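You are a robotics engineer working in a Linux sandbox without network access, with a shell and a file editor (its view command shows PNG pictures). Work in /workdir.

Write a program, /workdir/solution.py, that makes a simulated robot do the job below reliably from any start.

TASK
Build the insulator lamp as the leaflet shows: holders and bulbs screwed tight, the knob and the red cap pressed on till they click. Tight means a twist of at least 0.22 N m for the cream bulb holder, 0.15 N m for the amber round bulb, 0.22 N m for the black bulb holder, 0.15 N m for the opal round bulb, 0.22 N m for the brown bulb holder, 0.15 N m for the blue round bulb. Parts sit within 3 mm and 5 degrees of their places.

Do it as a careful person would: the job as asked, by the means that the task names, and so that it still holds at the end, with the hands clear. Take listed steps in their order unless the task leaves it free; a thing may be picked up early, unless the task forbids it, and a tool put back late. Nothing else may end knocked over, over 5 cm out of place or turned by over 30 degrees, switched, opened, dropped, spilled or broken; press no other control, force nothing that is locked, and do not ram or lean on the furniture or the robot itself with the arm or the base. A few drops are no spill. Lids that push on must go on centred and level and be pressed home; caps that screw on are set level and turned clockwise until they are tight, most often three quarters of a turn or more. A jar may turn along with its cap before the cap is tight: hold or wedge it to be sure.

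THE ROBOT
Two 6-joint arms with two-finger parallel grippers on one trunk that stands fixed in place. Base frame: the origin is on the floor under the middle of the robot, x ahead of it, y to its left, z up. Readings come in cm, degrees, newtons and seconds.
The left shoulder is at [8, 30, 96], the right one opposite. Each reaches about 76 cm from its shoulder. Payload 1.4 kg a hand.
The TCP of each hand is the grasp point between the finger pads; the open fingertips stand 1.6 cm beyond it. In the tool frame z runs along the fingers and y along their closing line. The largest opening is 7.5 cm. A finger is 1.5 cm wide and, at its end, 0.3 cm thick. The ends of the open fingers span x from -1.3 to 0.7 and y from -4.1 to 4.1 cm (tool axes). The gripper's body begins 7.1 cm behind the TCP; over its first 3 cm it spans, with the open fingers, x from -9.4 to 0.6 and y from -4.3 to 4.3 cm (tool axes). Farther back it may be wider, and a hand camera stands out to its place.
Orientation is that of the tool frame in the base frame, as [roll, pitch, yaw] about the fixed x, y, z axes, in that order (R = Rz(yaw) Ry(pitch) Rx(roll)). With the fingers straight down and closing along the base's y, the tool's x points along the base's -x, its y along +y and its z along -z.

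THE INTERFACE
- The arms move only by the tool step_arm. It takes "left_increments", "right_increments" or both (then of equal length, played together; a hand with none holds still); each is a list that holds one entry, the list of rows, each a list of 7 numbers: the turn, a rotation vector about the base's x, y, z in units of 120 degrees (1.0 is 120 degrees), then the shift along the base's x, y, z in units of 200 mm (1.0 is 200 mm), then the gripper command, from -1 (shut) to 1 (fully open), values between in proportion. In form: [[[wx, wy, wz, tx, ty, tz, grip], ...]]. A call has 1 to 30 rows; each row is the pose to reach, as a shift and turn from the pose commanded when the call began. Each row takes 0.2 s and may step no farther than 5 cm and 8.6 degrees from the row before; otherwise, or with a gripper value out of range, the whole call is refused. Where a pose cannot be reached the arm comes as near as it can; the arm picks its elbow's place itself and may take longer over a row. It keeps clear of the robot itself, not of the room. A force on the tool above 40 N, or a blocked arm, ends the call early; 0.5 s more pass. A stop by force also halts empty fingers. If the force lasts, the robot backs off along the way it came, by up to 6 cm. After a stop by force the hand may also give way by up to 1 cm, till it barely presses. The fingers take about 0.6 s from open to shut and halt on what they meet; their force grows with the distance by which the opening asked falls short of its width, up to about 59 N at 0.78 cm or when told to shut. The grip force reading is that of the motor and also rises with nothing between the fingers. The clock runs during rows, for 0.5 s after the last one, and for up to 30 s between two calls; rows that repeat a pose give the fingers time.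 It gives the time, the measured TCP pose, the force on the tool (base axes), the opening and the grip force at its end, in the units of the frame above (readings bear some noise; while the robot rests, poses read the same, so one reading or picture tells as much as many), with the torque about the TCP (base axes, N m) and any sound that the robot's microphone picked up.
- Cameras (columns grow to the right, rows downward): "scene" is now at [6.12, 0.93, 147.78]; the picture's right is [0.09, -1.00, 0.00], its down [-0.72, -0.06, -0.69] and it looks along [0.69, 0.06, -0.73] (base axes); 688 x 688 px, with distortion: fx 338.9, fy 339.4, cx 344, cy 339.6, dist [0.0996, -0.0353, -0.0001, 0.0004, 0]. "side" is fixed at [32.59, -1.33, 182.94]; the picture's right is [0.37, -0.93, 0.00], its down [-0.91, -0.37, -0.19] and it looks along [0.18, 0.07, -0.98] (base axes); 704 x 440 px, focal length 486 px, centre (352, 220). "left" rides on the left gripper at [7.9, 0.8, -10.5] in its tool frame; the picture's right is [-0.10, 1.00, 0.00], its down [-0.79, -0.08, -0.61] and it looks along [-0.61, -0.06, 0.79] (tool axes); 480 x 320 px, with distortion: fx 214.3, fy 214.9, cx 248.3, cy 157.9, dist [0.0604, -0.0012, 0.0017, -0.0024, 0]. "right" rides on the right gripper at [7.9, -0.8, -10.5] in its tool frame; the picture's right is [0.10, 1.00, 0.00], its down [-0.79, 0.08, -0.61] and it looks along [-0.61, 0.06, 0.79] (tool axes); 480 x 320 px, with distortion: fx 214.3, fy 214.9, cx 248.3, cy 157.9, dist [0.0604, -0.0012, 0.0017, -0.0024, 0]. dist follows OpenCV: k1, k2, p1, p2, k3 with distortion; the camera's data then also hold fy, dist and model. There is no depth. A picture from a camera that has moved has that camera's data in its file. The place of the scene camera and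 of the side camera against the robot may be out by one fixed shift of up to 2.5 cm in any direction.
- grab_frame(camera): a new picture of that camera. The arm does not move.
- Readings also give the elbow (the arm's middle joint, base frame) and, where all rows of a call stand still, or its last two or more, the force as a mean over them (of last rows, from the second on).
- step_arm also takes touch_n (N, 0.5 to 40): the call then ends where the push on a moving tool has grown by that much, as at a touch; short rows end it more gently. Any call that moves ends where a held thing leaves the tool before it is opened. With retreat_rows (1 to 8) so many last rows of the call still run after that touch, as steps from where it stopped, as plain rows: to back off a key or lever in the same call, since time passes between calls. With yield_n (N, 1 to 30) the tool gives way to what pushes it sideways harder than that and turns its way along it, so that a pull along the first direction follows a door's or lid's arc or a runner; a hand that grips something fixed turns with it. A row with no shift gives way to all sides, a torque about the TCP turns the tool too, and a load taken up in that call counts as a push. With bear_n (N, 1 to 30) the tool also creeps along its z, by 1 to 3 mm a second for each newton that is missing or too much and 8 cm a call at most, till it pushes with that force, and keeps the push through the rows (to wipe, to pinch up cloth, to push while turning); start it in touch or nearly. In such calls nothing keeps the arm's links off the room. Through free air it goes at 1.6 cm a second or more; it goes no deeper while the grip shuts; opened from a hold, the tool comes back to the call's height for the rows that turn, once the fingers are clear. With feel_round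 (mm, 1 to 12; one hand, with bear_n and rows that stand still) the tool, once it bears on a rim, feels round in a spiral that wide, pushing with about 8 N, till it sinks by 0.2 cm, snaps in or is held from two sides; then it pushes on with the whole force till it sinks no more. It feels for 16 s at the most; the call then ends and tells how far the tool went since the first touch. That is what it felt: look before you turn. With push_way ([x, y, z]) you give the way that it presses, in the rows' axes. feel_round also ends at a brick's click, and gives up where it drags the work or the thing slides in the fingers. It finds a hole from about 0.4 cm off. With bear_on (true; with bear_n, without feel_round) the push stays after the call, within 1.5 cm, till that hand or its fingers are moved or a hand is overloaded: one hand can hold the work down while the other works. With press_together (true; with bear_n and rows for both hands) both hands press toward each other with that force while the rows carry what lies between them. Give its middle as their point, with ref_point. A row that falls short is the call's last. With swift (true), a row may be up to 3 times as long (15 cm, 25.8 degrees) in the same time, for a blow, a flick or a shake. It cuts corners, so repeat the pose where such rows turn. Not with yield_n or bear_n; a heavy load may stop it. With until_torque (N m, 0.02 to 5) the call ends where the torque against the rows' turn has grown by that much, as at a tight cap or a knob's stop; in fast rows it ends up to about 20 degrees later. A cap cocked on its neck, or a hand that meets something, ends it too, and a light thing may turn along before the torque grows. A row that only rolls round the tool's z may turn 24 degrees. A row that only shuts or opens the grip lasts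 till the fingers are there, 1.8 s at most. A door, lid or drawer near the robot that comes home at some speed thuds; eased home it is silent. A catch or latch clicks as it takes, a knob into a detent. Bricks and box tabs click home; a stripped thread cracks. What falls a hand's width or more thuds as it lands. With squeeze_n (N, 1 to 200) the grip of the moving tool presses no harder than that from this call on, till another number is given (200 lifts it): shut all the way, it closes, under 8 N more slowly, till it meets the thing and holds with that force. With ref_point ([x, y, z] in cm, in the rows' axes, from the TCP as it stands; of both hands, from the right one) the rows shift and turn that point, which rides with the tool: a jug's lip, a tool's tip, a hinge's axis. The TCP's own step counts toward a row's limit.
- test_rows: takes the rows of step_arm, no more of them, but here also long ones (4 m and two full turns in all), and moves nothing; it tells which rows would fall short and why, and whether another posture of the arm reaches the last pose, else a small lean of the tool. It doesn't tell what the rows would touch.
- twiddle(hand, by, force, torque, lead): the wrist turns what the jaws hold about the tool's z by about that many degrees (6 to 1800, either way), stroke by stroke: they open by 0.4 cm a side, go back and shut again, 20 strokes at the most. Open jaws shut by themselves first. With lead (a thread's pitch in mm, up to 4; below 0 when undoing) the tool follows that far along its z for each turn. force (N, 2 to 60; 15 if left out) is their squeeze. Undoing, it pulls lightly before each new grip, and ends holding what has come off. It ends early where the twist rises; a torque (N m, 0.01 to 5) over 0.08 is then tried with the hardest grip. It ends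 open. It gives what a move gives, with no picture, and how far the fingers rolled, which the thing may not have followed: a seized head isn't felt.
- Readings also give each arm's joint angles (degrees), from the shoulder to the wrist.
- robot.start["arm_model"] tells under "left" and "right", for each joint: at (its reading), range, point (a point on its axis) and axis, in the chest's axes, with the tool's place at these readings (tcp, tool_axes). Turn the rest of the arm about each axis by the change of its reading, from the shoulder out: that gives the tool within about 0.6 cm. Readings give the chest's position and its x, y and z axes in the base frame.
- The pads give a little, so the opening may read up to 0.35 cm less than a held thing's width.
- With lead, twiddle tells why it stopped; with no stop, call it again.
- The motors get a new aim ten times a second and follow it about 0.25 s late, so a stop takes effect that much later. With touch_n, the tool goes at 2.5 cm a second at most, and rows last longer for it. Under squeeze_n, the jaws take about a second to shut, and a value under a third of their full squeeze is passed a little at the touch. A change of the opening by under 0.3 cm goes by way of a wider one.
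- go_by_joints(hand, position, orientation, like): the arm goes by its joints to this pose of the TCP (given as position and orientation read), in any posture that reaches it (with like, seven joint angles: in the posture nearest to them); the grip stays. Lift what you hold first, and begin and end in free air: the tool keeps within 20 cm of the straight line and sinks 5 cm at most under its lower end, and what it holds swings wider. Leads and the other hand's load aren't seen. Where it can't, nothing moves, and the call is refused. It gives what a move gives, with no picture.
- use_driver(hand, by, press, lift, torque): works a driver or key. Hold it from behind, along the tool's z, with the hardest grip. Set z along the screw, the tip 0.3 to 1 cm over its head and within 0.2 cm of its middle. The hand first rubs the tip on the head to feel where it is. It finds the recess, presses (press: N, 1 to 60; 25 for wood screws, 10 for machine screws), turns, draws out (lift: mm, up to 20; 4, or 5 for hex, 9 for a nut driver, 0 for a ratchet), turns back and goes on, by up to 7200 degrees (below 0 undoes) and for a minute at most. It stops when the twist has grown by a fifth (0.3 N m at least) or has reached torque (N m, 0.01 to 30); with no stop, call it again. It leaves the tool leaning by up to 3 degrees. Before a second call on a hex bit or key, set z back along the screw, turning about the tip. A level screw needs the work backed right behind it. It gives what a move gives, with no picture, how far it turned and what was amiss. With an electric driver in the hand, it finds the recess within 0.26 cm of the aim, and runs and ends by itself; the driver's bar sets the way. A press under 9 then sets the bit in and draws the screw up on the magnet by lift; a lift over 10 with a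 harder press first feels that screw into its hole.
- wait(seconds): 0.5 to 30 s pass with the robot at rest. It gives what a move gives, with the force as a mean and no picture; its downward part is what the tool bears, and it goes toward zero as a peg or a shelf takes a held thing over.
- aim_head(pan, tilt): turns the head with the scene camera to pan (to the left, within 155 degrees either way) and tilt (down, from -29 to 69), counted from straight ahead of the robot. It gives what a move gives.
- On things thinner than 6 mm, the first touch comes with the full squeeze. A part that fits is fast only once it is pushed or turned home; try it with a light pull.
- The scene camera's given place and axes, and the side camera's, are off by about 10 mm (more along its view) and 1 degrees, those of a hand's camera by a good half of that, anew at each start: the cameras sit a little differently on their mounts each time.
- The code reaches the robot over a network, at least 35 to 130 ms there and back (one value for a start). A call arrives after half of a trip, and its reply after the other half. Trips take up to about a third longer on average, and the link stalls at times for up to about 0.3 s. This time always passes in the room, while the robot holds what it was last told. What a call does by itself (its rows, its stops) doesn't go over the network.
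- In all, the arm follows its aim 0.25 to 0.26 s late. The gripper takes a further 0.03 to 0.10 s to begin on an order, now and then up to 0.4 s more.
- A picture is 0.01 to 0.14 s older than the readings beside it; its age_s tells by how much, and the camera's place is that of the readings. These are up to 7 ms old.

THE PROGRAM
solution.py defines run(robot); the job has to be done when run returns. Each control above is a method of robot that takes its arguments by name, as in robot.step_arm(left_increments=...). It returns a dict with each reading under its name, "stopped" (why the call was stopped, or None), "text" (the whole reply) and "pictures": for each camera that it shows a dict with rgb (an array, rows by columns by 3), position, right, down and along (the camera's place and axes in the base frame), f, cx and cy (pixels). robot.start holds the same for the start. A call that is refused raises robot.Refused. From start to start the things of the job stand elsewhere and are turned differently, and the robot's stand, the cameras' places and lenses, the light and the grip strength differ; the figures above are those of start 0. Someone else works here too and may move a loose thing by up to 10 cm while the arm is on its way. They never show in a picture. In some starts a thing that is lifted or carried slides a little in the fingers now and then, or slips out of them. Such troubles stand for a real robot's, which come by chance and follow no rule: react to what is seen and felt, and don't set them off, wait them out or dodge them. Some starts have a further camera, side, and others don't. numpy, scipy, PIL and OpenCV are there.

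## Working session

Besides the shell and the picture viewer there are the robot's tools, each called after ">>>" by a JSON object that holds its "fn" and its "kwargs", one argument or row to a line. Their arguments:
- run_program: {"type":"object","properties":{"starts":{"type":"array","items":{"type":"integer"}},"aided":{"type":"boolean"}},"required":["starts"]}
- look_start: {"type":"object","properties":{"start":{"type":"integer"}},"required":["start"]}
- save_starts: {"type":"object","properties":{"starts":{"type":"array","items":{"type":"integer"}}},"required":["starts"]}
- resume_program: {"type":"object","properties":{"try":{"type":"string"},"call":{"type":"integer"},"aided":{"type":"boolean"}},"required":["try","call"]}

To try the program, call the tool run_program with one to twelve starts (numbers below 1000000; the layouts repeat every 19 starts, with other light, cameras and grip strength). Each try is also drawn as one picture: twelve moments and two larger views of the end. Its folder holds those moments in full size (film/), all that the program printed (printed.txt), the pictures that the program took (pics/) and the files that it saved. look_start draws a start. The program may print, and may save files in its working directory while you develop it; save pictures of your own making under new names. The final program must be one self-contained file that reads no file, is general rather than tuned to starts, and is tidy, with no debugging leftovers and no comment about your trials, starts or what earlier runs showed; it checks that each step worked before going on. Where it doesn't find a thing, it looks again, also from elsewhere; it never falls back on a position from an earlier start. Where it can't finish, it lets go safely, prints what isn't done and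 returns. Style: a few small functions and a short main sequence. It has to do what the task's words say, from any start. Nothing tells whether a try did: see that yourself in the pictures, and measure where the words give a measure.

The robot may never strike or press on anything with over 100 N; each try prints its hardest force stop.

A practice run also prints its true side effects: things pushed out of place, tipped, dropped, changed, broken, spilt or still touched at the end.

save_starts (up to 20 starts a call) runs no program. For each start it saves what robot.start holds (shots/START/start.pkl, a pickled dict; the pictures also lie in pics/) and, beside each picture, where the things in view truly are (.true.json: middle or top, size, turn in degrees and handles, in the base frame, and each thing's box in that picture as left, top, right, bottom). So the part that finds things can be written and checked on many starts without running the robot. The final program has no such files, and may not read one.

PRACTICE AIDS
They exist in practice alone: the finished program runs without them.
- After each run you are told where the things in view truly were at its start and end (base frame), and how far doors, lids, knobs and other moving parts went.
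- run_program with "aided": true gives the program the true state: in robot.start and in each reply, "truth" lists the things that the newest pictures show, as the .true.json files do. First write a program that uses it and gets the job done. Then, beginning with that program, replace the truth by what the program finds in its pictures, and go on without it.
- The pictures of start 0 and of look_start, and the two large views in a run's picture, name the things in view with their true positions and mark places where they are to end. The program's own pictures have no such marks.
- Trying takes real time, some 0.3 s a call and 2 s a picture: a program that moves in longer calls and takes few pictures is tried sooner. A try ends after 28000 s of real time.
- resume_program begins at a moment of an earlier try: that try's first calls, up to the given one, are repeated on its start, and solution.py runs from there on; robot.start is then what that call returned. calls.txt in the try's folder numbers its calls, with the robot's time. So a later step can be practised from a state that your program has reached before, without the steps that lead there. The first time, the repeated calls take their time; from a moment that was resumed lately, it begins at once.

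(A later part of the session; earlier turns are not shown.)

>>> {"fn": "run_program", "kwargs": {
  "starts": [133,138,139,141,143,144,145,146,134,142,148,151],
  "aided": true
}}

```text
start 133: the program ran to its end; ended at 1699 s after 1059 calls; force stops 0; side effects: none; picture: runs/018_start133/film.png
truly, at the start (base frame, cm): oak lamp base middle [63.0, 10.0, 81.5], turned -90.0 degrees; brass cup middle [51.0, 30.6, 74.6], turned -140.0 degrees; brown insulator middle [67.3, 35.2, 75.8], turned 162.0 degrees; brass cup middle [69.5, 43.8, 74.6], turned -47.0 degrees; white insulator middle [49.6, 38.3, 75.8], turned -20.0 degrees; steel collar middle [58.7, 31.6, 74.7], turned -174.0 degrees; green insulator middle [44.6, 18.4, 75.8], turned 46.0 degrees; brass cup middle [52.2, 8.2, 74.6], turned 177.0 degrees; copper sleeve middle [43.1, -0.6, 75.4], turned 101.0 degrees; white insulator middle [59.0, 40.6, 75.8], turned -106.0 degrees; cream bulb holder middle [42.8, -25.1, 76.5], turned 86.0 degrees; amber round bulb middle [55.9, -28.5, 77.8], turned -86.0 degrees; black bulb holder middle [43.1, 4.6, 76.5], turned 96.0 degrees; opal round bulb middle [50.8, 0.9, 77.8], turned -87.0 degrees; brown bulb holder middle [51.2, -18.1, 76.5], turned -125.0 degrees; blue round bulb middle [75.2, -10.2, 77.8], turned -70.0 degrees
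truly, at the end (base frame, cm): oak lamp base middle [63.0, 10.0, 81.5], turned -90.0 degrees; brass cup middle [64.5, 20.3, 78.8], turned -165.0 degrees; brown insulator middle [64.4, 20.2, 81.2], turned 148.0 degrees; brass cup middle [64.5, 10.0, 78.8], turned -81.0 degrees; white insulator middle [64.5, 10.1, 81.2], turned -49.0 degrees; steel collar middle [64.4, 10.0, 83.7], turned 174.0 degrees; green insulator middle [64.4, 9.9, 86.2], turned 43.0 degrees; brass cup middle [64.4, -0.2, 78.8], turned 151.0 degrees; copper sleeve middle [64.4, -0.2, 80.8], turned 59.0 degrees; white insulator middle [64.5, -0.2, 84.0], turned -148.0 degrees; cream bulb holder middle [64.4, 20.2, 85.5], turned 109.0 degrees; amber round bulb middle [64.4, 20.2, 89.0], turned 107.0 degrees; black bulb holder middle [64.4, 10.0, 90.5], turned 90.0 degrees; opal round bulb middle [64.4, 10.0, 94.9], turned -7.0 degrees; brown bulb holder middle [64.4, -0.2, 88.3], turned -134.0 degrees; blue round bulb middle [75.2, -10.2, 77.8], turned -70.0 degrees
Trouble: the opal bulb is not where it was
Trouble: the base is not where it was
Trouble: the opal bulb is not where it was
Trouble: the opal bulb is not where it was
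Trouble: the opal bulb is not where it was
Trouble: the opal bulb is not where it was
Trouble: the opal bulb is not where it was
Trouble: the opal bulb is not where it was
Trouble: the opal bulb is not where it was
Trouble: the opal bulb is not where it was
Trouble: the opal bulb is not where it was
FAILED 15

start 138: the program ran to its end; ended at 1794 s after 1114 calls; force stops 0; side effects: none; picture: runs/018_start138/film.png
truly, at the start (base frame, cm): oak lamp base middle [57.0, 1.1, 81.5], turned -91.0 degrees; brass cup middle [50.3, 23.8, 74.6], turned 55.0 degrees; brown insulator middle [47.5, 32.8, 75.8], turned 176.0 degrees; brass cup middle [42.3, -0.9, 74.6], turned 88.0 degrees; white insulator middle [72.1, 25.4, 75.8], turned 9.0 degrees; steel collar middle [41.9, 11.2, 74.7], turned 129.0 degrees; green insulator middle [59.2, 23.3, 75.8], turned -45.0 degrees; brass cup middle [38.1, 19.9, 74.6], turned 86.0 degrees; copper sleeve middle [41.2, -19.0, 75.4], turned -85.0 degrees; white insulator middle [71.4, 33.9, 75.8], turned 172.0 degrees; cream bulb holder middle [75.6, -28.2, 76.5], turned -18.0 degrees; amber round bulb middle [37.9, -39.0, 77.8], turned -153.0 degrees; black bulb holder middle [46.8, -16.5, 76.5], turned 8.0 degrees; opal round bulb middle [67.8, -20.8, 77.8], turned 79.0 degrees; brown bulb holder middle [76.1, -15.8, 76.5], turned -72.0 degrees; blue round bulb middle [46.1, -31.3, 77.8], turned 73.0 degrees
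truly, at the end (base frame, cm): oak lamp base middle [56.9, 1.1, 81.5], turned -90.0 degrees; brass cup middle [58.2, -9.1, 78.8], turned 22.0 degrees; brown insulator middle [58.4, 11.3, 81.2], turned 157.0 degrees; brass cup middle [58.4, 11.3, 78.8], turned 109.0 degrees; white insulator middle [58.2, -9.1, 84.0], turned -16.0 degrees; steel collar middle [58.3, 1.1, 83.7], turned 129.0 degrees; green insulator middle [58.4, 1.1, 86.2], turned -63.0 degrees; brass cup middle [58.4, 1.1, 78.8], turned 9.0 degrees; copper sleeve middle [58.2, -9.1, 80.8], turned -79.0 degrees; white insulator middle [58.4, 1.1, 81.2], turned 144.0 degrees; cream bulb holder middle [58.4, 11.3, 85.5], turned -18.0 degrees; amber round bulb middle [58.4, 11.3, 89.0], turned 152.0 degrees; black bulb holder middle [58.3, 1.1, 90.5], turned -12.0 degrees; opal round bulb middle [58.3, 1.1, 94.0], turned -39.0 degrees; brown bulb holder middle [58.2, -9.1, 88.3], turned -105.0 degrees; blue round bulb middle [58.2, -9.1, 91.8], turned -71.0 degrees
Trouble: the opal bulb is not where it was
Trouble: the brass cup is not between the fingers

start 139: the program ran to its end; ended at 1854 s after 1267 calls; force stops 0; side effects: none; picture: runs/018_start139/film.png
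truly, at the start (base frame, cm): oak lamp base middle [67.6, 10.9, 81.5], turned -105.0 degrees; brass cup middle [51.4, 13.8, 74.6], turned -37.0 degrees; brown insulator middle [42.8, 23.3, 75.8], turned -126.0 degrees; brass cup middle [65.6, 33.5, 74.6], turned 1.0 degrees; white insulator middle [48.7, 39.0, 75.8], turned -1.0 degrees; steel collar middle [42.6, 32.4, 74.7], turned 88.0 degrees; green insulator middle [55.6, 37.6, 75.8], turned -19.0 degrees; brass cup middle [57.1, 48.0, 74.6], turned 76.0 degrees; copper sleeve middle [44.4, 11.8, 75.4], turned -12.0 degrees; white insulator middle [74.7, 46.5, 75.8], turned 55.0 degrees; cream bulb holder middle [46.3, -33.1, 76.5], turned 22.0 degrees; amber round bulb middle [44.3, -8.7, 77.8], turned -70.0 degrees; black bulb holder middle [41.5, 3.5, 76.5], turned 149.0 degrees; opal round bulb middle [53.4, -21.8, 77.8], turned 152.0 degrees; brown bulb holder middle [44.7, -23.2, 76.5], turned 143.0 degrees; blue round bulb middle [49.0, 5.5, 77.8], turned 30.0 degrees
truly, at the end (base frame, cm): oak lamp base middle [67.6, 10.9, 81.5], turned -105.0 degrees; brass cup middle [66.3, 0.7, 78.8], turned -54.0 degrees; brown insulator middle [71.5, 20.5, 81.2], turned -166.0 degrees; brass cup middle [69.0, 10.5, 78.8], turned -18.0 degrees; white insulator middle [69.0, 10.5, 81.2], turned -31.0 degrees; steel collar middle [69.0, 10.6, 83.7], turned 23.0 degrees; green insulator middle [69.0, 10.5, 86.2], turned -47.0 degrees; brass cup middle [71.5, 20.4, 78.8], turned 53.0 degrees; copper sleeve middle [66.3, 0.8, 80.8], turned -27.0 degrees; white insulator middle [66.3, 0.7, 84.0], turned 15.0 degrees; cream bulb holder middle [71.6, 20.4, 85.5], turned 99.0 degrees; amber round bulb middle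 [71.6, 20.4, 89.0], turned 166.0 degrees; black bulb holder middle [69.0, 10.6, 90.5], turned 140.0 degrees; opal round bulb middle [69.0, 10.6, 94.0], turned 15.0 degrees; brown bulb holder middle [66.3, 0.7, 88.3], turned 143.0 degrees; blue round bulb middle [66.3, 0.7, 91.8], turned -133.0 degrees
Trouble: the base is not where it was

start 141: the program ran to its end; ended at 2032 s after 1370 calls; force stops 0; side effects: none; picture: runs/018_start141/film.png
truly, at the start (base frame, cm): oak lamp base middle [58.0, 15.0, 81.5], turned -90.0 degrees; brass cup middle [46.4, 48.5, 74.6], turned -119.0 degrees; brown insulator middle [43.8, 29.7, 75.8], turned -152.0 degrees; brass cup middle [43.0, 13.3, 74.6], turned -68.0 degrees; white insulator middle [53.7, 38.4, 75.8], turned -148.0 degrees; steel collar middle [36.4, 18.6, 74.7], turned -176.0 degrees; green insulator middle [69.3, 16.6, 75.8], turned 111.0 degrees; brass cup middle [69.1, 37.4, 74.6], turned 79.0 degrees; copper sleeve middle [47.5, -1.0, 75.4], turned -61.0 degrees; white insulator middle [65.5, 49.2, 75.8], turned 137.0 degrees; cream bulb holder middle [49.3, -14.3, 76.5], turned 9.0 degrees; amber round bulb middle [67.9, -7.1, 77.8], turned 87.0 degrees; black bulb holder middle [40.7, -12.8, 76.5], turned -167.0 degrees; opal round bulb middle [63.2, -29.5, 77.8], turned -108.0 degrees; brown bulb holder middle [45.4, 5.6, 76.5], turned 59.0 degrees; blue round bulb middle [37.6, -25.3, 77.8], turned 162.0 degrees
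truly, at the end (base frame, cm): oak lamp base middle [57.7, 14.4, 81.5], turned -116.0 degrees; brass cup middle [46.4, 48.5, 74.6], turned -119.0 degrees; brown insulator middle [43.8, 29.7, 75.8], turned -152.0 degrees; brass cup middle [43.0, 13.3, 74.6], turned -68.0 degrees; white insulator middle [53.7, 38.4, 75.8], turned -148.0 degrees; steel collar middle [36.4, 18.6, 74.7], turned -176.0 degrees; green insulator middle [37.6, -0.3, 75.8], turned 93.0 degrees; brass cup middle [69.1, 37.4, 74.6], turned 79.0 degrees; copper sleeve middle [47.5, -1.0, 75.4], turned -61.0 degrees; white insulator middle [65.5, 49.2, 75.8], turned 137.0 degrees; cream bulb holder middle [49.3, -14.3, 76.5], turned 9.0 degrees; amber round bulb middle [67.9, -7.1, 77.8], turned 87.0 degrees; black bulb holder middle [40.7, -12.8, 76.5], turned -167.0 degrees; opal round bulb middle [63.2, -29.5, 77.8], turned -108.0 degrees; brown bulb holder middle [44.4, 5.9, 76.5], turned 50.0 degrees; blue round bulb middle [37.6, -25.3, 77.8], turned 162.0 degrees
Trouble: there is too little room round the green insulator
Trouble: the base is not where it was
Trouble: the brown holder is not where it was
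Trouble: the base is not where it was
Trouble: the base is not where it was
Trouble: the base is not where it was
Trouble: the black knob does not go on
Trouble: the black knob does not go on
Trouble: the black knob does not go on
FAILED 1

start 143: the program ran to its end; ended at 1902 s after 1066 calls; force stops 0; side effects: none; picture: runs/018_start143/film.png
truly, at the start (base frame, cm): oak lamp base middle [40.9, 18.0, 81.5], turned -87.0 degrees; brass cup middle [21.6, 27.2, 74.6], turned -46.0 degrees; brown insulator middle [51.6, 49.1, 75.8], turned -103.0 degrees; brass cup middle [24.7, 16.9, 74.6], turned 62.0 degrees; white insulator middle [46.1, 42.1, 75.8], turned 84.0 degrees; steel collar middle [31.0, 38.0, 74.7], turned 58.0 degrees; green insulator middle [54.5, 16.0, 75.8], turned 74.0 degrees; brass cup middle [25.2, 51.5, 74.6], turned 41.0 degrees; copper sleeve middle [31.2, 7.2, 75.4], turned 177.0 degrees; white insulator middle [42.4, 51.3, 75.8], turned 170.0 degrees; cream bulb holder middle [23.5, -15.1, 76.5], turned 33.0 degrees; amber round bulb middle [63.6, -11.2, 77.8], turned -33.0 degrees; black bulb holder middle [33.0, -4.5, 76.5], turned 41.0 degrees; opal round bulb middle [38.2, -22.7, 77.8], turned -93.0 degrees; brown bulb holder middle [26.4, -22.1, 76.5], turned -176.0 degrees; blue round bulb middle [54.1, -3.5, 77.8], turned -79.0 degrees
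truly, at the end (base frame, cm): oak lamp base middle [41.1, 18.3, 81.5], turned -105.0 degrees; brass cup middle [39.7, 8.1, 78.8], turned 41.0 degrees; brown insulator middle [45.1, 27.9, 81.2], turned -128.0 degrees; brass cup middle [42.4, 18.0, 78.8], turned 116.0 degrees; white insulator middle [39.7, 8.1, 84.0], turned 31.0 degrees; steel collar middle [42.4, 17.9, 83.7], turned 11.0 degrees; green insulator middle [42.5, 18.0, 86.2], turned 4.0 degrees; brass cup middle [45.1, 27.7, 78.8], turned -15.0 degrees; copper sleeve middle [39.8, 8.1, 80.8], turned -73.0 degrees; white insulator middle [42.5, 17.9, 81.2], turned 120.0 degrees; cream bulb holder middle [45.1, 27.8, 85.5], turned 154.0 degrees; amber round bulb middle [45.1, 27.8, 89.0], turned -133.0 degrees; black bulb holder middle [42.4, 18.0, 90.5], turned 48.0 degrees; opal round bulb middle [42.4, 18.0, 94.0], turned 145.0 degrees; brown bulb holder middle [39.7, 8.1, 88.3], turned -145.0 degrees; blue round bulb middle [39.7, 8.1, 91.8], turned 126.0 degrees
Trouble: the brass cup is not between the fingers
Trouble: the brass cup slipped out of the fingers

start 144: the program ran to its end; ended at 1658 s after 1039 calls; force stops 0; side effects: none; picture: runs/018_start144/film.png
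truly, at the start (base frame, cm): oak lamp base middle [53.0, 10.0, 81.5], turned -90.0 degrees; brass cup middle [64.5, 39.7, 74.6], turned -100.0 degrees; brown insulator middle [41.9, 18.2, 75.8], turned -59.0 degrees; brass cup middle [49.1, 33.5, 74.6], turned 158.0 degrees; white insulator middle [41.7, 29.7, 75.8], turned -5.0 degrees; steel collar middle [51.5, 46.8, 74.7], turned 55.0 degrees; green insulator middle [65.1, 26.7, 75.8], turned 157.0 degrees; brass cup middle [30.1, 3.0, 74.6], turned -20.0 degrees; copper sleeve middle [62.4, 16.9, 75.4], turned 3.0 degrees; white insulator middle [67.3, 47.6, 75.8], turned 50.0 degrees; cream bulb holder middle [35.1, -29.4, 76.5], turned -81.0 degrees; amber round bulb middle [65.3, -15.7, 77.8], turned 125.0 degrees; black bulb holder middle [38.0, -22.2, 76.5], turned 48.0 degrees; opal round bulb middle [70.6, -25.8, 77.8], turned -79.0 degrees; brown bulb holder middle [60.0, -37.6, 76.5], turned -126.0 degrees; blue round bulb middle [41.7, -14.6, 77.8], turned 149.0 degrees
truly, at the end (base frame, cm): oak lamp base middle [53.0, 10.0, 81.5], turned -90.0 degrees; brass cup middle [54.4, 10.1, 78.8], turned -140.0 degrees; brown insulator middle [54.5, 20.2, 81.2], turned -50.0 degrees; brass cup middle [54.4, 20.1, 78.8], turned 144.0 degrees; white insulator middle [54.4, 10.0, 81.2], turned -31.0 degrees; steel collar middle [54.4, 9.9, 83.7], turned 18.0 degrees; green insulator middle [54.4, 10.0, 86.2], turned 145.0 degrees; brass cup middle [54.5, -0.1, 78.8], turned 5.0 degrees; copper sleeve middle [54.4, -0.2, 80.8], turned -33.0 degrees; white insulator middle [54.5, -0.3, 84.0], turned -2.0 degrees; cream bulb holder middle [54.4, 20.2, 85.5], turned -44.0 degrees; amber round bulb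 middle [54.4, 20.2, 89.0], turned 22.0 degrees; black bulb holder middle [54.4, 10.0, 90.5], turned 28.0 degrees; opal round bulb middle [54.4, 10.0, 94.0], turned 115.0 degrees; brown bulb holder middle [54.4, -0.2, 88.3], turned -106.0 degrees; blue round bulb middle [54.4, -0.2, 91.8], turned -8.0 degrees
Trouble: there is too little room round the brown holder

start 145: the program ran to its end; ended at 1899 s after 1149 calls; force stops 0; side effects: none; picture: runs/018_start145/film.png
truly, at the start (base frame, cm): oak lamp base middle [53.4, 4.8, 81.5], turned -91.0 degrees; brass cup middle [41.3, 19.4, 74.6], turned -83.0 degrees; brown insulator middle [44.7, 30.7, 75.8], turned -1.0 degrees; brass cup middle [50.5, 39.5, 74.6], turned 122.0 degrees; white insulator middle [62.2, 42.4, 75.8], turned -74.0 degrees; steel collar middle [63.5, 2.1, 74.7], turned 17.0 degrees; green insulator middle [35.3, 43.2, 75.8], turned -47.0 degrees; brass cup middle [53.6, 27.2, 74.6], turned -100.0 degrees; copper sleeve middle [34.3, 1.9, 75.4], turned 152.0 degrees; white insulator middle [60.4, 33.6, 75.8], turned 171.0 degrees; cream bulb holder middle [34.1, -16.4, 76.5], turned -153.0 degrees; amber round bulb middle [45.7, -19.9, 77.8], turned -11.0 degrees; black bulb holder middle [38.6, -26.7, 76.5], turned 88.0 degrees; opal round bulb middle [33.2, -35.3, 77.8], turned -179.0 degrees; brown bulb holder middle [41.1, -0.9, 76.5], turned 171.0 degrees; blue round bulb middle [66.9, -12.9, 77.8], turned -82.0 degrees
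truly, at the end (base frame, cm): oak lamp base middle [53.4, 5.4, 81.5], turned -115.0 degrees; brass cup middle [59.0, 13.9, 78.8], turned -107.0 degrees; brown insulator middle [59.0, 13.9, 81.2], turned -43.0 degrees; brass cup middle [54.7, 4.7, 78.8], turned 45.0 degrees; white insulator middle [50.4, -4.6, 84.0], turned -120.0 degrees; steel collar middle [54.8, 4.7, 83.7], turned 21.0 degrees; green insulator middle [54.7, 4.7, 86.2], turned -103.0 degrees; brass cup middle [50.5, -4.4, 78.8], turned -164.0 degrees; copper sleeve middle [50.5, -4.4, 80.8], turned 141.0 degrees; white insulator middle [54.8, 4.7, 81.2], turned 140.0 degrees; cream bulb holder middle [59.0, 14.0, 85.5], turned -124.0 degrees; amber round bulb middle [59.0, 14.0, 89.0], turned -144.0 degrees; black bulb holder middle [54.7, 4.8, 90.5], turned 139.0 degrees; opal round bulb middle [54.7, 4.8, 94.0], turned 125.0 degrees; brown bulb holder middle [50.4, -4.5, 88.3], turned 132.0 degrees; blue round bulb middle [50.4, -4.5, 91.8], turned 80.0 degrees
Trouble: no hand can fetch the white insulator
Trouble: the steel collar is not between the fingers
Trouble: the copper sleeve is not where it was
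Trouble: the copper sleeve slipped out of the fingers

start 146: the program ran to its end; ended at 2035 s after 1311 calls; force stops 0; side effects: none; picture: runs/018_start146/film.png
truly, at the start (base frame, cm): oak lamp base middle [58.0, 5.0, 81.5], turned -90.0 degrees; brass cup middle [58.1, 25.0, 74.6], turned -78.0 degrees; brown insulator middle [42.7, 27.6, 75.8], turned -116.0 degrees; brass cup middle [53.9, 42.9, 74.6], turned -115.0 degrees; white insulator middle [51.0, 29.2, 75.8], turned -98.0 degrees; steel collar middle [42.6, 3.9, 74.7], turned 1.0 degrees; green insulator middle [42.7, 18.2, 75.8], turned 143.0 degrees; brass cup middle [38.3, 35.3, 74.6], turned 166.0 degrees; copper sleeve middle [40.3, -5.7, 75.4], turned -138.0 degrees; white insulator middle [58.4, 32.4, 75.8], turned 115.0 degrees; cream bulb holder middle [43.5, -11.6, 76.5], turned -168.0 degrees; amber round bulb middle [46.6, -31.8, 77.8], turned -50.0 degrees; black bulb holder middle [72.6, -0.8, 76.5], turned -137.0 degrees; opal round bulb middle [73.8, -17.1, 77.8], turned 81.0 degrees; brown bulb holder middle [39.0, -36.4, 76.5], turned 38.0 degrees; blue round bulb middle [48.3, -23.2, 77.8], turned 5.0 degrees
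truly, at the end (base frame, cm): oak lamp base middle [57.0, 5.8, 81.5], turned -109.0 degrees; brass cup middle [55.0, -4.2, 78.8], turned -71.0 degrees; brown insulator middle [61.7, 14.9, 81.2], turned -127.0 degrees; brass cup middle [61.7, 14.9, 78.8], turned -166.0 degrees; white insulator middle [58.4, 5.3, 81.2], turned -122.0 degrees; steel collar middle [58.4, 5.3, 83.7], turned 9.0 degrees; green insulator middle [58.4, 5.3, 86.2], turned 148.0 degrees; brass cup middle [58.4, 5.3, 78.8], turned 159.0 degrees; copper sleeve middle [55.0, -4.3, 80.8], turned -143.0 degrees; white insulator middle [55.0, -4.3, 84.0], turned 81.0 degrees; cream bulb holder middle [61.7, 15.0, 85.5], turned -156.0 degrees; amber round bulb middle [61.7, 15.0, 89.0], turned 169.0 degrees; black bulb holder middle [58.3, 5.3, 90.5], turned -144.0 degrees; opal round bulb middle [58.3, 5.3, 94.0], turned -79.0 degrees; brown bulb holder middle [55.0, -4.3, 88.3], turned 53.0 degrees; blue round bulb middle [55.0, -4.3, 91.8], turned -141.0 degrees
Trouble: row 1 steps farther than a row can; nothing moved
Trouble: row 1 steps farther than a row can; nothing moved
Trouble: row 1 steps farther than a row can; nothing moved
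Trouble: the base did not get to its place

start 134: the program ran to its end; ended at 1732 s after 1006 calls; force stops 0; side effects: none; picture: runs/018_start134/film.png
truly, at the start (base frame, cm): oak lamp base middle [48.3, -1.6, 81.5], turned 91.0 degrees; brass cup middle [29.6, 38.2, 74.6], turned -121.0 degrees; brown insulator middle [40.4, 36.4, 75.8], turned -99.0 degrees; brass cup middle [52.3, 26.9, 74.6], turned 7.0 degrees; white insulator middle [21.8, 39.8, 75.8], turned -94.0 degrees; steel collar middle [35.3, -7.7, 74.7], turned 27.0 degrees; green insulator middle [27.2, 20.9, 75.8], turned -88.0 degrees; brass cup middle [24.5, 3.6, 74.6], turned 52.0 degrees; copper sleeve middle [30.2, -31.1, 75.4], turned -96.0 degrees; white insulator middle [42.9, 22.0, 75.8], turned -147.0 degrees; cream bulb holder middle [24.1, -28.7, 76.5], turned -92.0 degrees; amber round bulb middle [30.6, -14.3, 77.8], turned -48.0 degrees; black bulb holder middle [31.7, -0.8, 76.5], turned -102.0 degrees; opal round bulb middle [52.6, -27.4, 77.8], turned 35.0 degrees; brown bulb holder middle [27.7, -41.4, 76.5], turned 129.0 degrees; blue round bulb middle [36.1, -37.0, 77.8], turned -145.0 degrees
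truly, at the end (base frame, cm): oak lamp base middle [48.2, -1.6, 81.5], turned 92.0 degrees; brass cup middle [46.6, 8.5, 78.8], turned -113.0 degrees; brown insulator middle [47.2, -11.9, 81.2], turned -151.0 degrees; brass cup middle [47.2, -11.9, 78.8], turned -30.0 degrees; white insulator middle [46.5, 8.5, 84.0], turned 102.0 degrees; steel collar middle [46.9, -1.6, 83.7], turned 36.0 degrees; green insulator middle [46.9, -1.6, 86.2], turned -125.0 degrees; brass cup middle [46.8, -1.7, 78.8], turned 143.0 degrees; copper sleeve middle [46.5, 8.6, 80.8], turned -116.0 degrees; white insulator middle [46.9, -1.6, 81.2], turned -158.0 degrees; cream bulb holder middle [47.1, -11.8, 85.5], turned 158.0 degrees; amber round bulb middle [47.1, -11.8, 89.0], turned 115.0 degrees; black bulb holder middle [46.8, -1.6, 90.5], turned -145.0 degrees; opal round bulb middle [46.8, -1.6, 94.0], turned -92.0 degrees; brown bulb holder middle [46.5, 8.6, 88.3], turned 108.0 degrees; blue round bulb middle [46.5, 8.6, 91.8], turned 24.0 degrees
Trouble: the white insulator is not between the fingers
Trouble: the cream holder slipped out of the fingers
Trouble: the amber bulb slipped out of the fingers

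start 142: the program ran to its end; ended at 950 s after 531 calls; force stops 0; side effects: none; picture: runs/018_start142/film.png
truly, at the start (base frame, cm): oak lamp base middle [43.0, 0.0, 81.5], turned -90.0 degrees; brass cup middle [26.2, 29.4, 74.6], turned -162.0 degrees; brown insulator middle [31.2, 9.5, 75.8], turned 100.0 degrees; brass cup middle [26.0, 39.9, 74.6], turned -65.0 degrees; white insulator middle [20.6, -2.1, 75.8], turned -2.0 degrees; steel collar middle [54.6, -9.8, 74.7], turned 168.0 degrees; green insulator middle [31.1, 18.9, 75.8], turned -120.0 degrees; brass cup middle [38.5, 32.7, 74.6], turned -94.0 degrees; copper sleeve middle [21.8, -12.5, 75.4], turned 154.0 degrees; white insulator middle [45.4, 21.2, 75.8], turned 164.0 degrees; cream bulb holder middle [30.0, -8.3, 76.5], turned 11.0 degrees; amber round bulb middle [61.9, -31.5, 77.8], turned 128.0 degrees; black bulb holder middle [31.1, -20.5, 76.5], turned 0.0 degrees; opal round bulb middle [43.9, -46.4, 77.8], turned -15.0 degrees; brown bulb holder middle [23.7, -19.8, 76.5], turned 105.0 degrees; blue round bulb middle [29.4, -27.6, 77.8], turned -89.0 degrees
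truly, at the end (base frame, cm): oak lamp base middle [43.0, 0.0, 81.5], turned -90.0 degrees; brass cup middle [44.4, -10.3, 78.8], turned -124.0 degrees; brown insulator middle [44.4, 10.2, 81.2], turned 119.0 degrees; brass cup middle [44.4, 0.0, 78.8], turned 103.0 degrees; white insulator middle [44.4, -10.2, 84.0], turned -74.0 degrees; steel collar middle [44.5, 0.0, 83.7], turned 173.0 degrees; green insulator middle [44.4, 0.0, 86.2], turned -93.0 degrees; brass cup middle [44.3, 10.2, 78.8], turned -128.0 degrees; white insulator middle [44.5, -0.1, 81.2], turned 139.0 degrees; cream bulb holder middle [51.9, 3.5, 75.9], turned -152.0 degrees; amber round bulb middle [61.9, -31.5, 77.8], turned 128.0 degrees; black bulb holder middle [31.1, -20.5, 76.5], turned 0.0 degrees; opal round bulb middle [43.9, -46.4, 77.8], turned -15.0 degrees; brown bulb holder middle [32.3, 0.4, 76.5], turned -141.0 degrees; blue round bulb middle [29.4, -27.6, 77.8], turned -89.0 degrees; black dimmer knob middle [39.2, -5.2, 79.3], turned 110.0 degrees
Trouble: the black knob is not between the fingers
Trouble: the brass cup is not between the fingers
Trouble: the cream holder did not stay where it was put
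Trouble: the cream holder is not where it was
Trouble: the cream holder is not where it was
Trouble: the cream holder is not where it was
Trouble: the cream holder is not where it was
Trouble: the cream holder is not where it was
Trouble: the cream holder is not where it was
Trouble: the cream holder is not where it was
FAILED 11

start 148: the program ran to its end; ended at 1846 s after 1136 calls; force stops 0; side effects: none; picture: runs/018_start148/film.png
truly, at the start (base frame, cm): oak lamp base middle [56.7, 0.3, 81.5], turned -80.0 degrees; brass cup middle [34.4, 20.0, 74.6], turned 75.0 degrees; brown insulator middle [50.8, 25.7, 75.8], turned -124.0 degrees; brass cup middle [35.1, 39.3, 74.6], turned 159.0 degrees; white insulator middle [60.2, 27.2, 75.8], turned -170.0 degrees; steel collar middle [34.2, -9.2, 74.7], turned 102.0 degrees; green insulator middle [37.7, 10.5, 75.8], turned -164.0 degrees; brass cup middle [43.5, 23.9, 74.6], turned 4.0 degrees; copper sleeve middle [41.6, -5.7, 75.4], turned 74.0 degrees; white insulator middle [46.8, 39.6, 75.8], turned 176.0 degrees; cream bulb holder middle [41.6, -11.2, 76.5], turned -117.0 degrees; amber round bulb middle [43.9, -40.0, 77.8], turned 59.0 degrees; black bulb holder middle [38.4, -25.8, 76.5], turned -159.0 degrees; opal round bulb middle [70.5, -23.9, 77.8], turned 126.0 degrees; brown bulb holder middle [40.7, -18.3, 76.5], turned 140.0 degrees; blue round bulb middle [32.1, -1.4, 77.8], turned 46.0 degrees
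truly, at the end (base frame, cm): oak lamp base middle [56.7, 0.3, 81.5], turned -80.0 degrees; brass cup middle [58.1, 0.5, 78.8], turned 77.0 degrees; brown insulator middle [56.4, 10.5, 81.2], turned -137.0 degrees; brass cup middle [59.9, -9.5, 78.8], turned 44.0 degrees; white insulator middle [58.2, 0.5, 81.2], turned 164.0 degrees; steel collar middle [58.0, 0.5, 83.7], turned 41.0 degrees; green insulator middle [58.2, 0.6, 86.2], turned 180.0 degrees; brass cup middle [56.4, 10.6, 78.8], turned -5.0 degrees; copper sleeve middle [59.9, -9.5, 80.8], turned 11.0 degrees; white insulator middle [59.8, -9.5, 84.0], turned 115.0 degrees; cream bulb holder middle [56.4, 10.6, 85.5], turned -94.0 degrees; amber round bulb middle [56.4, 10.6, 89.0], turned -18.0 degrees; black bulb holder middle [58.1, 0.6, 90.5], turned 143.0 degrees; opal round bulb middle [58.1, 0.6, 94.0], turned -13.0 degrees; brown bulb holder middle [59.8, -9.5, 88.3], turned 95.0 degrees; blue round bulb middle [59.8, -9.5, 91.8], turned -93.0 degrees
Trouble: the blue bulb is not where it was
Trouble: the cream holder is not between the fingers
Trouble: the black holder slipped out of the fingers
Trouble: the opal bulb slipped out of the fingers

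start 151: the program ran to its end; ended at 1624 s after 989 calls; force stops 0; side effects: none; picture: runs/018_start151/film.png
truly, at the start (base frame, cm): oak lamp base middle [51.1, 8.4, 81.5], turned 90.0 degrees; brass cup middle [29.6, 24.3, 74.6], turned 11.0 degrees; brown insulator middle [38.7, 26.8, 75.8], turned -146.0 degrees; brass cup middle [56.2, 29.2, 74.6], turned 163.0 degrees; white insulator middle [33.1, 40.3, 75.8], turned 91.0 degrees; steel collar middle [29.5, 17.7, 74.7], turned 40.0 degrees; green insulator middle [40.4, 18.9, 75.8], turned 23.0 degrees; brass cup middle [57.0, 38.5, 74.6], turned 171.0 degrees; copper sleeve middle [26.4, -8.7, 75.4], turned -55.0 degrees; white insulator middle [47.4, 39.8, 75.8], turned 120.0 degrees; cream bulb holder middle [38.3, -0.9, 76.5], turned 159.0 degrees; amber round bulb middle [58.1, -21.0, 77.8], turned 62.0 degrees; black bulb holder middle [33.5, -22.7, 76.5], turned -128.0 degrees; opal round bulb middle [59.1, -39.9, 77.8], turned -142.0 degrees; brown bulb holder middle [29.4, -14.5, 76.5], turned -109.0 degrees; blue round bulb middle [33.2, -29.5, 77.8], turned -179.0 degrees
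truly, at the end (base frame, cm): oak lamp base middle [51.1, 8.4, 81.5], turned 90.0 degrees; brass cup middle [49.8, 18.6, 78.8], turned 69.0 degrees; brown insulator middle [49.7, -1.9, 81.2], turned -172.0 degrees; brass cup middle [49.7, 8.3, 78.8], turned 153.0 degrees; white insulator middle [49.7, 18.5, 84.0], turned 36.0 degrees; steel collar middle [49.6, 8.3, 83.7], turned 70.0 degrees; green insulator middle [49.6, 8.3, 86.2], turned 15.0 degrees; brass cup middle [49.7, -1.8, 78.8], turned 125.0 degrees; copper sleeve middle [49.8, 18.6, 80.8], turned 7.0 degrees; white insulator middle [49.7, 8.4, 81.2], turned 80.0 degrees; cream bulb holder middle [49.6, -1.8, 85.5], turned 130.0 degrees; amber round bulb middle [49.6, -1.8, 89.0], turned -82.0 degrees; black bulb holder middle [49.7, 8.4, 90.5], turned -109.0 degrees; opal round bulb middle [49.7, 8.4, 94.0], turned 104.0 degrees; brown bulb holder middle [49.7, 18.6, 88.3], turned -86.0 degrees; blue round bulb middle [49.7, 18.6, 91.8], turned 66.0 degrees
```

```bash
cd /workdir && cat src/h_hand.py
```

```text
# ---------------------------------------------------------------- picking up and setting down

def pad_height(part):
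    return Z * apply(inv(part.origin), PAD)[2]


def slack(part, slide, pivot):
    """The covariance of a held part that may have slid and pivoted between the pads."""
    pads = adjoint(pose(pad_height(part)))
    return pads @ spread(slide / 1.6, slide / 3, slide, pivot / 3, pivot, 0) @ pads.T


def upright(arm, foot):
    """The pose of the tool that stands the held part upright at foot."""
    T = arm.held.pose()
    return pose(foot, unit(np.cross(T[:3, 2], Z)) * np.arccos(min(T[2, 2], 1)) / DEG) @ pose(-T[:3, 3]) @ arm.pose()


def see_held(arm):
    """Looks, and finds out how the held part now sits in the fingers; gives the view and whether the part shows."""
    part, view = arm.held, arm.look()
    o = part.origin #D
    part.loosen(slack(part, 0.015, 0.3))
    fit, pads = view.track(part), pad_height(part)
    quality = better = fit.quality if fit else 0
    if fit and fit.share > 0.2 and quality < 0.63:
        pivots = [0] if quality > 0.55 else [0, -14, 14, -28, 28, -45, 45, -65, 65]
        better, T = best_fit(view, part, [part.pose() @ turned(pose(), pads, Y * a) for a in pivots], slack(part, 0.4, 6))
        if better > 0.45 and better > quality + 0.09 + norm(apply(inv(part.pose()) @ T, pads)[:2]) ** 2 / 4:
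            part.attach(arm.wrist, inv(arm.pose()) @ T, slack(part, 0.2, 4))
            view.track(part)
            log('  SLID') #D
    dev_held(arm, view, o, quality, better) #D
    return view, max(quality, better) > 0.35


def close_on(arm, part, grip):
    """Comes to a grip on a part that is close by, and shuts the fingers on it."""
    within = [0.2, 0.2, 0.3] if part.kind in SCREWED else 0.17
    arm.settle(part.pose() @ grip, within)
    view = arm.look()
    if lacks(view, part):
        dev_look(arm, view, part) #D
        raise Trouble(f"the {part.name} is not between the fingers")
    miss = arm.settle(part.pose() @ grip, within, tries=3)
    log('  at', (part.pose() @ grip - arm.pose())[:3, 3], part in view.fits and '%.2f' % view.fits[part].quality, 'e%.0f' % arm.wrist.joints[2], state(arm)) #D
    if miss > 3:
        raise Trouble(f"the hand does not get to the {part.name}")
    if abs(arm.jaws(0) - 2 * part.shape.radius + 0.1) > 0.4:
        raise Trouble(f"the fingers did not shut on the {part.name}")


def come_down(arm, goal):
    arm.follow(raised(goal, HOVER - 1), raised(goal, 3), step=1.5)
    arm.follow(raised(goal, 2.5), raised(goal, 1), step=1)
    arm.follow(goal, step=0.7)


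def reach_for(hold, part):
    """Comes down over a part, after making sure that it and its neighbours are still where they were."""
    arm, cell = hold.arm, hold.arm.cell
    arm.opening = opening_for(part)
    travel(arm, raised(part.pose() @ hold.grip, HOVER))
    (part.parent or part).loosen(sliding((part.parent or part).pose(), 0.3, 1 if part.stands() else 6))
    view = arm.look()
    if not part.parent and part in view.fits and view.fits[part].quality < 0.55:
        quality, T = best_fit(view, part, [part.pose()], sliding(part.pose(), 1, 10))
        if quality > view.fits[part].quality + 0.12:
            log('  refit %.2f %.2f' % (view.fits[part].quality, quality), (T - part.pose())[:3, 3]) #D
            view.enter(part, T)
            view.fits[part] = view.track(part)
    dev_look(arm, view, part) #D
    gone = [other for other in cell.parts if not other.parent and norm(other.foot() - part.foot()) < 10 and lacks(view, other)]
    for other in gone:
        cell.drop(other)
        view.things.remove(other)
    if gone or not shows(view, part):
        cell.search(view)
        raise Trouble(f"the {(gone + [part])[0].name} is not where it was")
    part.sure, goal = True, part.pose() @ hold.grip
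    if Room(cell, part).arm_gaps(arm, raised(goal, 0.5), arm.wrist.joints_for(goal), hand_balls(arm.opening)).min() < 0.1:
        raise Trouble(f"there is too little room round the {part.name}")
    come_down(arm, goal)


def pick(hold, part):
    arm = hold.arm
    log('PICK', part.name, arm.side, part.foot(), 'cost %.2f' % hold.cost, tilt_yaw(part.pose() @ hold.grip)) #D
    arm.shunned.append(part.pose() @ hold.grip)
    reach_for(hold, part)
    close_on(arm, part, hold.grip)
    arm.shunned.pop()
    seen = inv(arm.pose()) @ part.pose()
    axis = unit(seen[:3, 2] * [1, 0, 1])
    origin = pose(seen[:3, 3] * [1, 0, 1], Y * np.arctan2(axis[0], axis[2]) / DEG)
    part.attach(arm.wrist, origin, spread(*[0] * 6), keep=(1, 0, 1, 0, 1, 0))
    part.loosen(slack(part, 0.08, 2))
    arm.held = part
    arm.follow(raised(arm.pose(), HOVER))
    dev_lifted(arm) #D
    if not see_held(arm)[1]:
        raise Trouble(f"the {part.name} does not show in the fingers")


def let_go(arm, parent, origin, noise):
    """Opens the fingers; the part is then taken to be at origin on its parent."""
    part = arm.held
    arm.relax()
    arm.held = None
    part.attach(parent, origin, noise, keep=(parent is None,) * 2 + (0,) * 4)
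    arm.jaws(opening_for(part, 0.5))


def withdraw(arm, part):
    """Lifts the open hand off a part, and checks that the part stays."""
    arm.follow(raised(arm.pose(), HOVER))
    view = arm.look()
    dev_look(arm, view, part) #D
    if lacks(view, part):
        raise Trouble(f"the {part.name} did not stay where it was put")


def place_for(arm, wanted):
    """Where and with what pose of the tool to put the held part down: as wanted if that can be, leaning if it must."""
    part, cell = arm.held, arm.cell
    room, leans = Room(cell, part), [0] if part.kind == "bulb" else [0, 7, -7, 15, -15, 20, -20]
    for rests in ([] if wanted is None else [wanted], upright_rests(cell, part), lying_rests(cell, part)):
        options = [(best_hold(room, arm, opening_for(part), rest, resting(part.kind, lean) @ inv(part.origin)), abs(lean), rest)
                   for rest in rests for lean in (leans if rest[2, 2] > 0.9 else [0])]
        if any(hold.cost < np.inf for hold, _, _ in options):
            hold, lean, rest = min(options, key=lambda each: each[0].cost + each[1] / 5)
            log('SET DOWN', part.name, rest[:3, 3], rest[:3, 2], 'cost %.2f' % hold.cost, lean, rest is wanted, tilt_yaw(rest @ hold.grip)) #D
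            return rest, rest @ hold.grip
    raise Trouble(f"there is no place to put the {part.name}")


def set_down(arm, wanted=None):
    """Puts the held part down to rest."""
    part, (rest, tool) = arm.held, place_for(arm, wanted)
    place = tool @ part.origin
    travel(arm, raised(tool, HOVER))
    for height in (3.5, 0.5):
        see_held(arm)
        arm.follow(raised(place, height) @ inv(part.origin), step=1.2)
    for _ in range(3):
        above = part.foot()[2] - place[2, 3]
        if above > 0.05:
            arm.strain[:] = 0
            arm.follow(raised(arm.pose(), -min(above + 0.1, 0.6)), step=0.3)
    log('  down', part.foot(), part.pose()[:3, 2], arm.strain, state(arm)) #D
    arm.strain[:] = 0
    rest = pose((part.foot() - place[:3, 3]) * [1, 1, 0]) @ rest
    let_go(arm, None, rest, sliding(rest, 0.2, 3))
    withdraw(arm, part)


def see_base(arm, view):
    """Makes sure that a picture shows the base, with what is on it, where it is thought to be."""
    lamp = [fit.quality for thing, fit in view.fits.items() if arm.cell.base in (thing, thing.parent)]
    if not lamp or np.mean(lamp) < 0.42:
        raise Trouble("the base is not where it was")


def drag(arm, way):
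    """Pulls what the hand grips over the table, bearing a part of its weight; tells how far it came."""
    start, lead = arm.pose(), np.zeros(3)
    for _ in range(25):
        arm.send([chain(arm.side, eased(arm.wrist.joints_for(pose(lead) @ start) + arm.give(7 * Z, arm.pose()[:3, 3])))[-1]], firm=True)
        left = (way - (arm.pose() - start)[:3, 3]) * [1, 1, 0]
        log('   drag', lead, (arm.pose() - start)[:3, 3], rotvec(arm.pose() @ inv(start)), state(arm)) #D
        if norm(left) < 0.4 or norm(arm.reading("force")) > 25:
            break
        lead += unit(left) * min(0.7 * norm(left), 1.3)
    arm.relax()
    return (arm.pose() - start)[:3, 3] * [1, 1, 0]


def shift_base(cell, goal):
    """Takes the base by its long rod and slides it to a place nearby."""
    base, rod, room, opening = cell.base, pose(PEGS["long rod"].at), Room(cell), 4.5
    holds = [(best_hold(room, arm, opening, base.pose() @ rod, grip), extra) for arm in cell.arms for grip, extra in grips("rod", range(0, 60, 5))]
    (cost, arm, grip), _ = min(holds, key=lambda each: each[0].cost + each[1])
    log('SHIFT', goal - base.foot(), arm.side, 'cost %.2f' % cost, tilt_yaw(base.pose() @ rod @ grip), grip[2, 3], base.foot()) #D
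    if cost == np.inf:
        raise Trouble("no hand can take the base")
    arm.opening = opening
    travel(arm, raised(base.pose() @ rod @ grip, HOVER + 3))
    base.loosen(sliding(base.pose(), 0.3, 1))
    see_base(arm, arm.look())
    come_down(arm, base.pose() @ rod @ grip)
    arm.look()
    arm.settle(base.pose() @ rod @ grip, 0.2)
    if abs(arm.jaws(0) - 2 * PEGS["long rod"].radius) > 0.5:
        raise Trouble("the fingers did not shut on the long rod")
    base.origin = pose(drag(arm, goal - base.foot())) @ base.origin
    base.loosen(sliding(base.pose(), 0.7, 4))
    arm.jaws(opening)
    arm.follow(raised(arm.pose(), HOVER + 3))
    cell.glance()
    log('   base now', base.foot(), rotvec(base.pose()), tr(cell, base)) #D
    if norm(goal - base.foot()) > 1.3:
        raise Trouble("the base did not get to its place")


# ---------------------------------------------------------------- fitting parts

# How far above its seat a part stops until it is pressed or screwed.
CATCH = {"holder": 0.45, "bulb": 0.9, "cap": 0.3, "knob": 0.4}
TWIST = 0.45
# Where a peg is felt for, away from the shoulder and across; a part that misses it skids away from the shoulder.
PROBES = [(-0.15, 0), (-0.35, 0), (-0.2, 0.22), (-0.2, -0.22), (0.15, 0), (-0.6, 0),
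          (-0.4, 0.4), (-0.4, -0.4), (0, 0.42), (0, -0.42), (-0.9, 0.12), (-0.9, -0.15), (0.4, 0.12), (0.4, -0.12)]


def height_on(cell, step, part):
    return part.foot()[2] - seat_of(cell, step)[2, 3]


def line_up(arm, step):
    """Brings the held part upright just over its peg, by sight."""
    cell = arm.cell
    cell.base.loosen(sliding(cell.base.pose(), 0.1, 0.3))
    for height in (1.1, 0.4):
        view, shown = see_held(arm)
        see_base(arm, view)
        if not shown:
            raise Trouble(f"the {arm.held.name} does not show in the fingers")
        over = seat_of(cell, step)[:3, 3] + Z * (entry_of(step) + height)
        arm.follow(upright(arm, over), step=0.8)
    for _ in range(3):
        if norm((arm.held.foot() - over)[:2]) > 0.1:
            arm.follow(upright(arm, over))
    log('  lined up', arm.held.foot() - over, state(arm)) #D
    arm.strain[:] = 0


def wiggle(arm, foot, radius, by_way_of=()):
    """Sends the held part to foot; with a radius it goes round a circle there, pushing down lightly."""
    circle = [foot + radius * spoke for spoke in Round.SPOKES[::6]] if radius else []
    joints = arm.wrist.joints_for(np.array([upright(arm, point) for point in [*by_way_of, *circle, foot]]))
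    joints[len(by_way_of):] += arm.give(-1.5 * Z, foot) * bool(radius)
    arm.send([chain(arm.side, each)[-1] for each in joints], firm=True)


def slide_down(arm, step, spot, outward):
    """Lowers the held part from spot, wiggling it ever wider where it catches; tells whether it went down its peg."""
    part, entry, catch = arm.held, entry_of(step), CATCH.get(arm.held.kind, 0)
    wiggle(arm, spot + Z * (entry - 0.55), 0.2, [np.r_[part.foot()[:2], spot[2] + entry + 0.7]] + [spot + Z * (entry + h) for h in (0.7, 0.35, 0)])
    height, radius = entry, 0.2
    while radius < 0.9:
        before, height = height, height_on(arm.cell, step, part)
        log('    sink', part.foot() - seat_of(arm.cell, step)[:3, 3], 'out %.2f r %.1f' % ((part.foot() - spot) @ outward, radius), arm.reading('force'), part.pose()[:2, 2] / DEG) #D
        if height < catch + 0.3:
            return norm((part.foot() - seat_of(arm.cell, step)[:3, 3])[:2]) < 0.85
        if height < entry - 0.5:
            spot = np.r_[part.foot()[:2], spot[2]]
        elif (part.foot() - spot) @ outward > 0.3 + 0.2 * (height < entry - 0.25):
            return False
        radius = 0 if height < before - 0.3 else radius + 0.15
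        wiggle(arm, spot + Z * max(height - (0.7 if height > entry - 1.2 else 2.5), catch - 0.1), radius)
    return False


def sink(arm, step):
    """Feels for the peg round where it is seen and lowers the held part on it; tells whether it is down."""
    seat = seat_of(arm.cell, step)[:3, 3]
    outward = unit((seat - shoulder(arm.side)) * [1, 1, 0])
    for out, across in PROBES:
        log('   probe', out, across) #D
        if slide_down(arm, step, seat + out * outward + across * np.cross(Z, outward), outward):
            see_held(arm)
            return arm.cell.clicked or arm.held.pose()[2, 2] > 0.97 and height_on(arm.cell, step, arm.held) < CATCH.get(arm.held.kind, 0) + 0.8
        if height_on(arm.cell, step, arm.held) < entry_of(step) - 1:
            break
    return False


def holds_fast(arm):
    """Whether the held part resists a light pull."""
    arm.relax()
    before = arm.pose()[2, 3]
    arm.follow(raised(arm.pose(), 1.1), step=0.6)
    log('  pull', arm.pose()[2, 3] - before, state(arm)) #D
    return arm.pose()[2, 3] < before + 0.6


def press_home(arm, step):
    """Presses ever harder, straight down the peg, until the part clicks."""
    part, spot = arm.held, arm.held.foot()
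    for _ in range(9):
        over = np.r_[spot[:2], part.foot()[2]]
        if arm.cell.clicked or norm(part.foot() - over) > 0.5 or norm(arm.reading("force")) > 27:
            break
        arm.run([arm.wrist.joints_for(between(arm.pose(), upright(arm, over), 0.7)) + arm.give(-2.5 * Z, part.foot())], 0.4)
        log('    press', part.foot() - seat_of(arm.cell, step)[:3, 3], part.pose()[:2, 2] / DEG, arm.strain, state(arm)) #D
    arm.relax(keep=0.15)
    log('    relaxed', state(arm)) #D
    return arm.cell.clicked


def swing(arm, part, angle, sinking=0.0, **options):
    """Swings the hand about a part's upright axis; tells how far it went and whether a twist stopped it."""
    start, shares = arm.pose(), np.linspace(0, 1, int(abs(angle) / 4) + 2)[1:]
    tools = np.array([raised(turned(start, part.foot(), Z * angle * share), -sinking * share) for share in shares])
    stopped = arm.run(arm.wrist.joints_for(tools), **options)
    return rotvec(arm.pose() @ inv(start))[2], stopped


def start_thread(arm, step):
    arm.follow(raised(arm.pose(), -0.5))
    swing(arm, arm.held, -40, step=1)
    log('  started', arm.held.foot() - seat_of(arm.cell, step)[:3, 3], state(arm)) #D
    return holds_fast(arm)


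def on_peg(step, left):
    """The pose on the base of a part that is left so far above its seat, and its covariance."""
    return pose(PEGS[step.peg].at + Z * (step.seat + left)), spread(0.05, 0.05, 0.1, 0.3, 0.3, 0)


def landed_on(arm, step, part):
    """Looks whether a part that has slipped out of the fingers has come down on its peg."""
    arm.relax()
    arm.jaws(opening_for(part, 0.5))
    arm.follow(raised(arm.pose(), max(TABLE + BASE_TOP + step.seat + entry_of(step) + 5 - arm.pose()[2, 3], 2)))
    part.attach(arm.cell.base, *on_peg(step, CATCH.get(part.kind, 0)))
    part.seen = True
    view = arm.look()
    dev_look(arm, view, part) #D
    if not shows(view, part):
        part.lose()
    elif part.kind not in PRESSED or arm.cell.clicked:
        part.step = step


def fit_on(arm, step):
    """Puts the held part on its peg. Gives up, with the part in the hand, if this grip cannot do it."""
    cell, part = arm.cell, arm.held
    fasten = start_thread if part.kind in SCREWED else press_home if part.kind in PRESSED else None
    for _ in range(2):
        hold = seat_hold(Room(cell, part), arm, part, step, inv(part.origin))
        log('FIT', step, 'cost %.2f' % hold.cost, tilt_yaw(seat_of(cell, step) @ hold.grip)) #D
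        if hold.cost == np.inf:
            break
        travel(arm, raised(seat_of(cell, step) @ hold.grip, entry_of(step) + 2.5))
        cell.clicked = False
        try:
            line_up(arm, step)
            if sink(arm, step) and (not fasten or fasten(arm, step)):
                let_go(arm, cell.base, *on_peg(step, CATCH[part.kind] if part.kind in SCREWED else 0))
                part.step = step if cell.clicked or part.kind not in PRESSED else None
                withdraw(arm, part)
                return True
        except Trouble:
            if not part.seen:
                landed_on(arm, step, part)
            raise
        arm.relax()
        arm.follow(raised(arm.pose(), max(entry_of(step) + 2 - height_on(cell, step, part), 0)), step=1)
        see_held(arm)
    return False


def tighten(cell, part):
    """Screws a part down, stroke by stroke, until two strokes in a row end at the twist."""
    hold, sweep = plan_stroke(cell, part)
    if not hold:
        raise Trouble(f"no hand can turn the {part.name}")
    log('TIGHTEN', part.name, hold.arm.side, 'cost %.2f' % hold.cost, sweep, tilt_yaw(part.pose() @ hold.grip)) #D
    arm, lead, total, stopped = hold.arm, CATCH[part.kind] / SCREWED[part.kind], 0, False
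    reach_for(hold, part)
    while total < 1.7 * SCREWED[part.kind]:
        close_on(arm, part, hold.grip)
        arm.strain[:] = 0
        sinking = np.clip(height_on(cell, part.step, part), 0, lead * sweep)
        (angle, stopped), stopped_before = swing(arm, part, -sweep, sinking, until_torque=TWIST), stopped
        log('  stroke %.0f total %.0f height %.2f' % (angle, total - angle, height_on(cell, part.step, part)), stopped, arm.strain, state(arm)) #D
        part.correct(np.r_[Z * sinking * angle / sweep, 0, 0, 0])
        part.loosen(spread(0, 0, 0.03, 0, 0, 0))
        cell.base.loosen(sliding(cell.base.pose(), 0.03, 0.2))
        arm.relax()
        arm.jaws(opening_for(part, 0.5))
        total -= angle
        if stopped and stopped_before and angle > -35:
            return withdraw(arm, part)
        swing(arm, part, rotvec(part.pose() @ hold.grip @ inv(arm.pose()))[2])
    raise Trouble(f"the {part.name} does not get tight")
```

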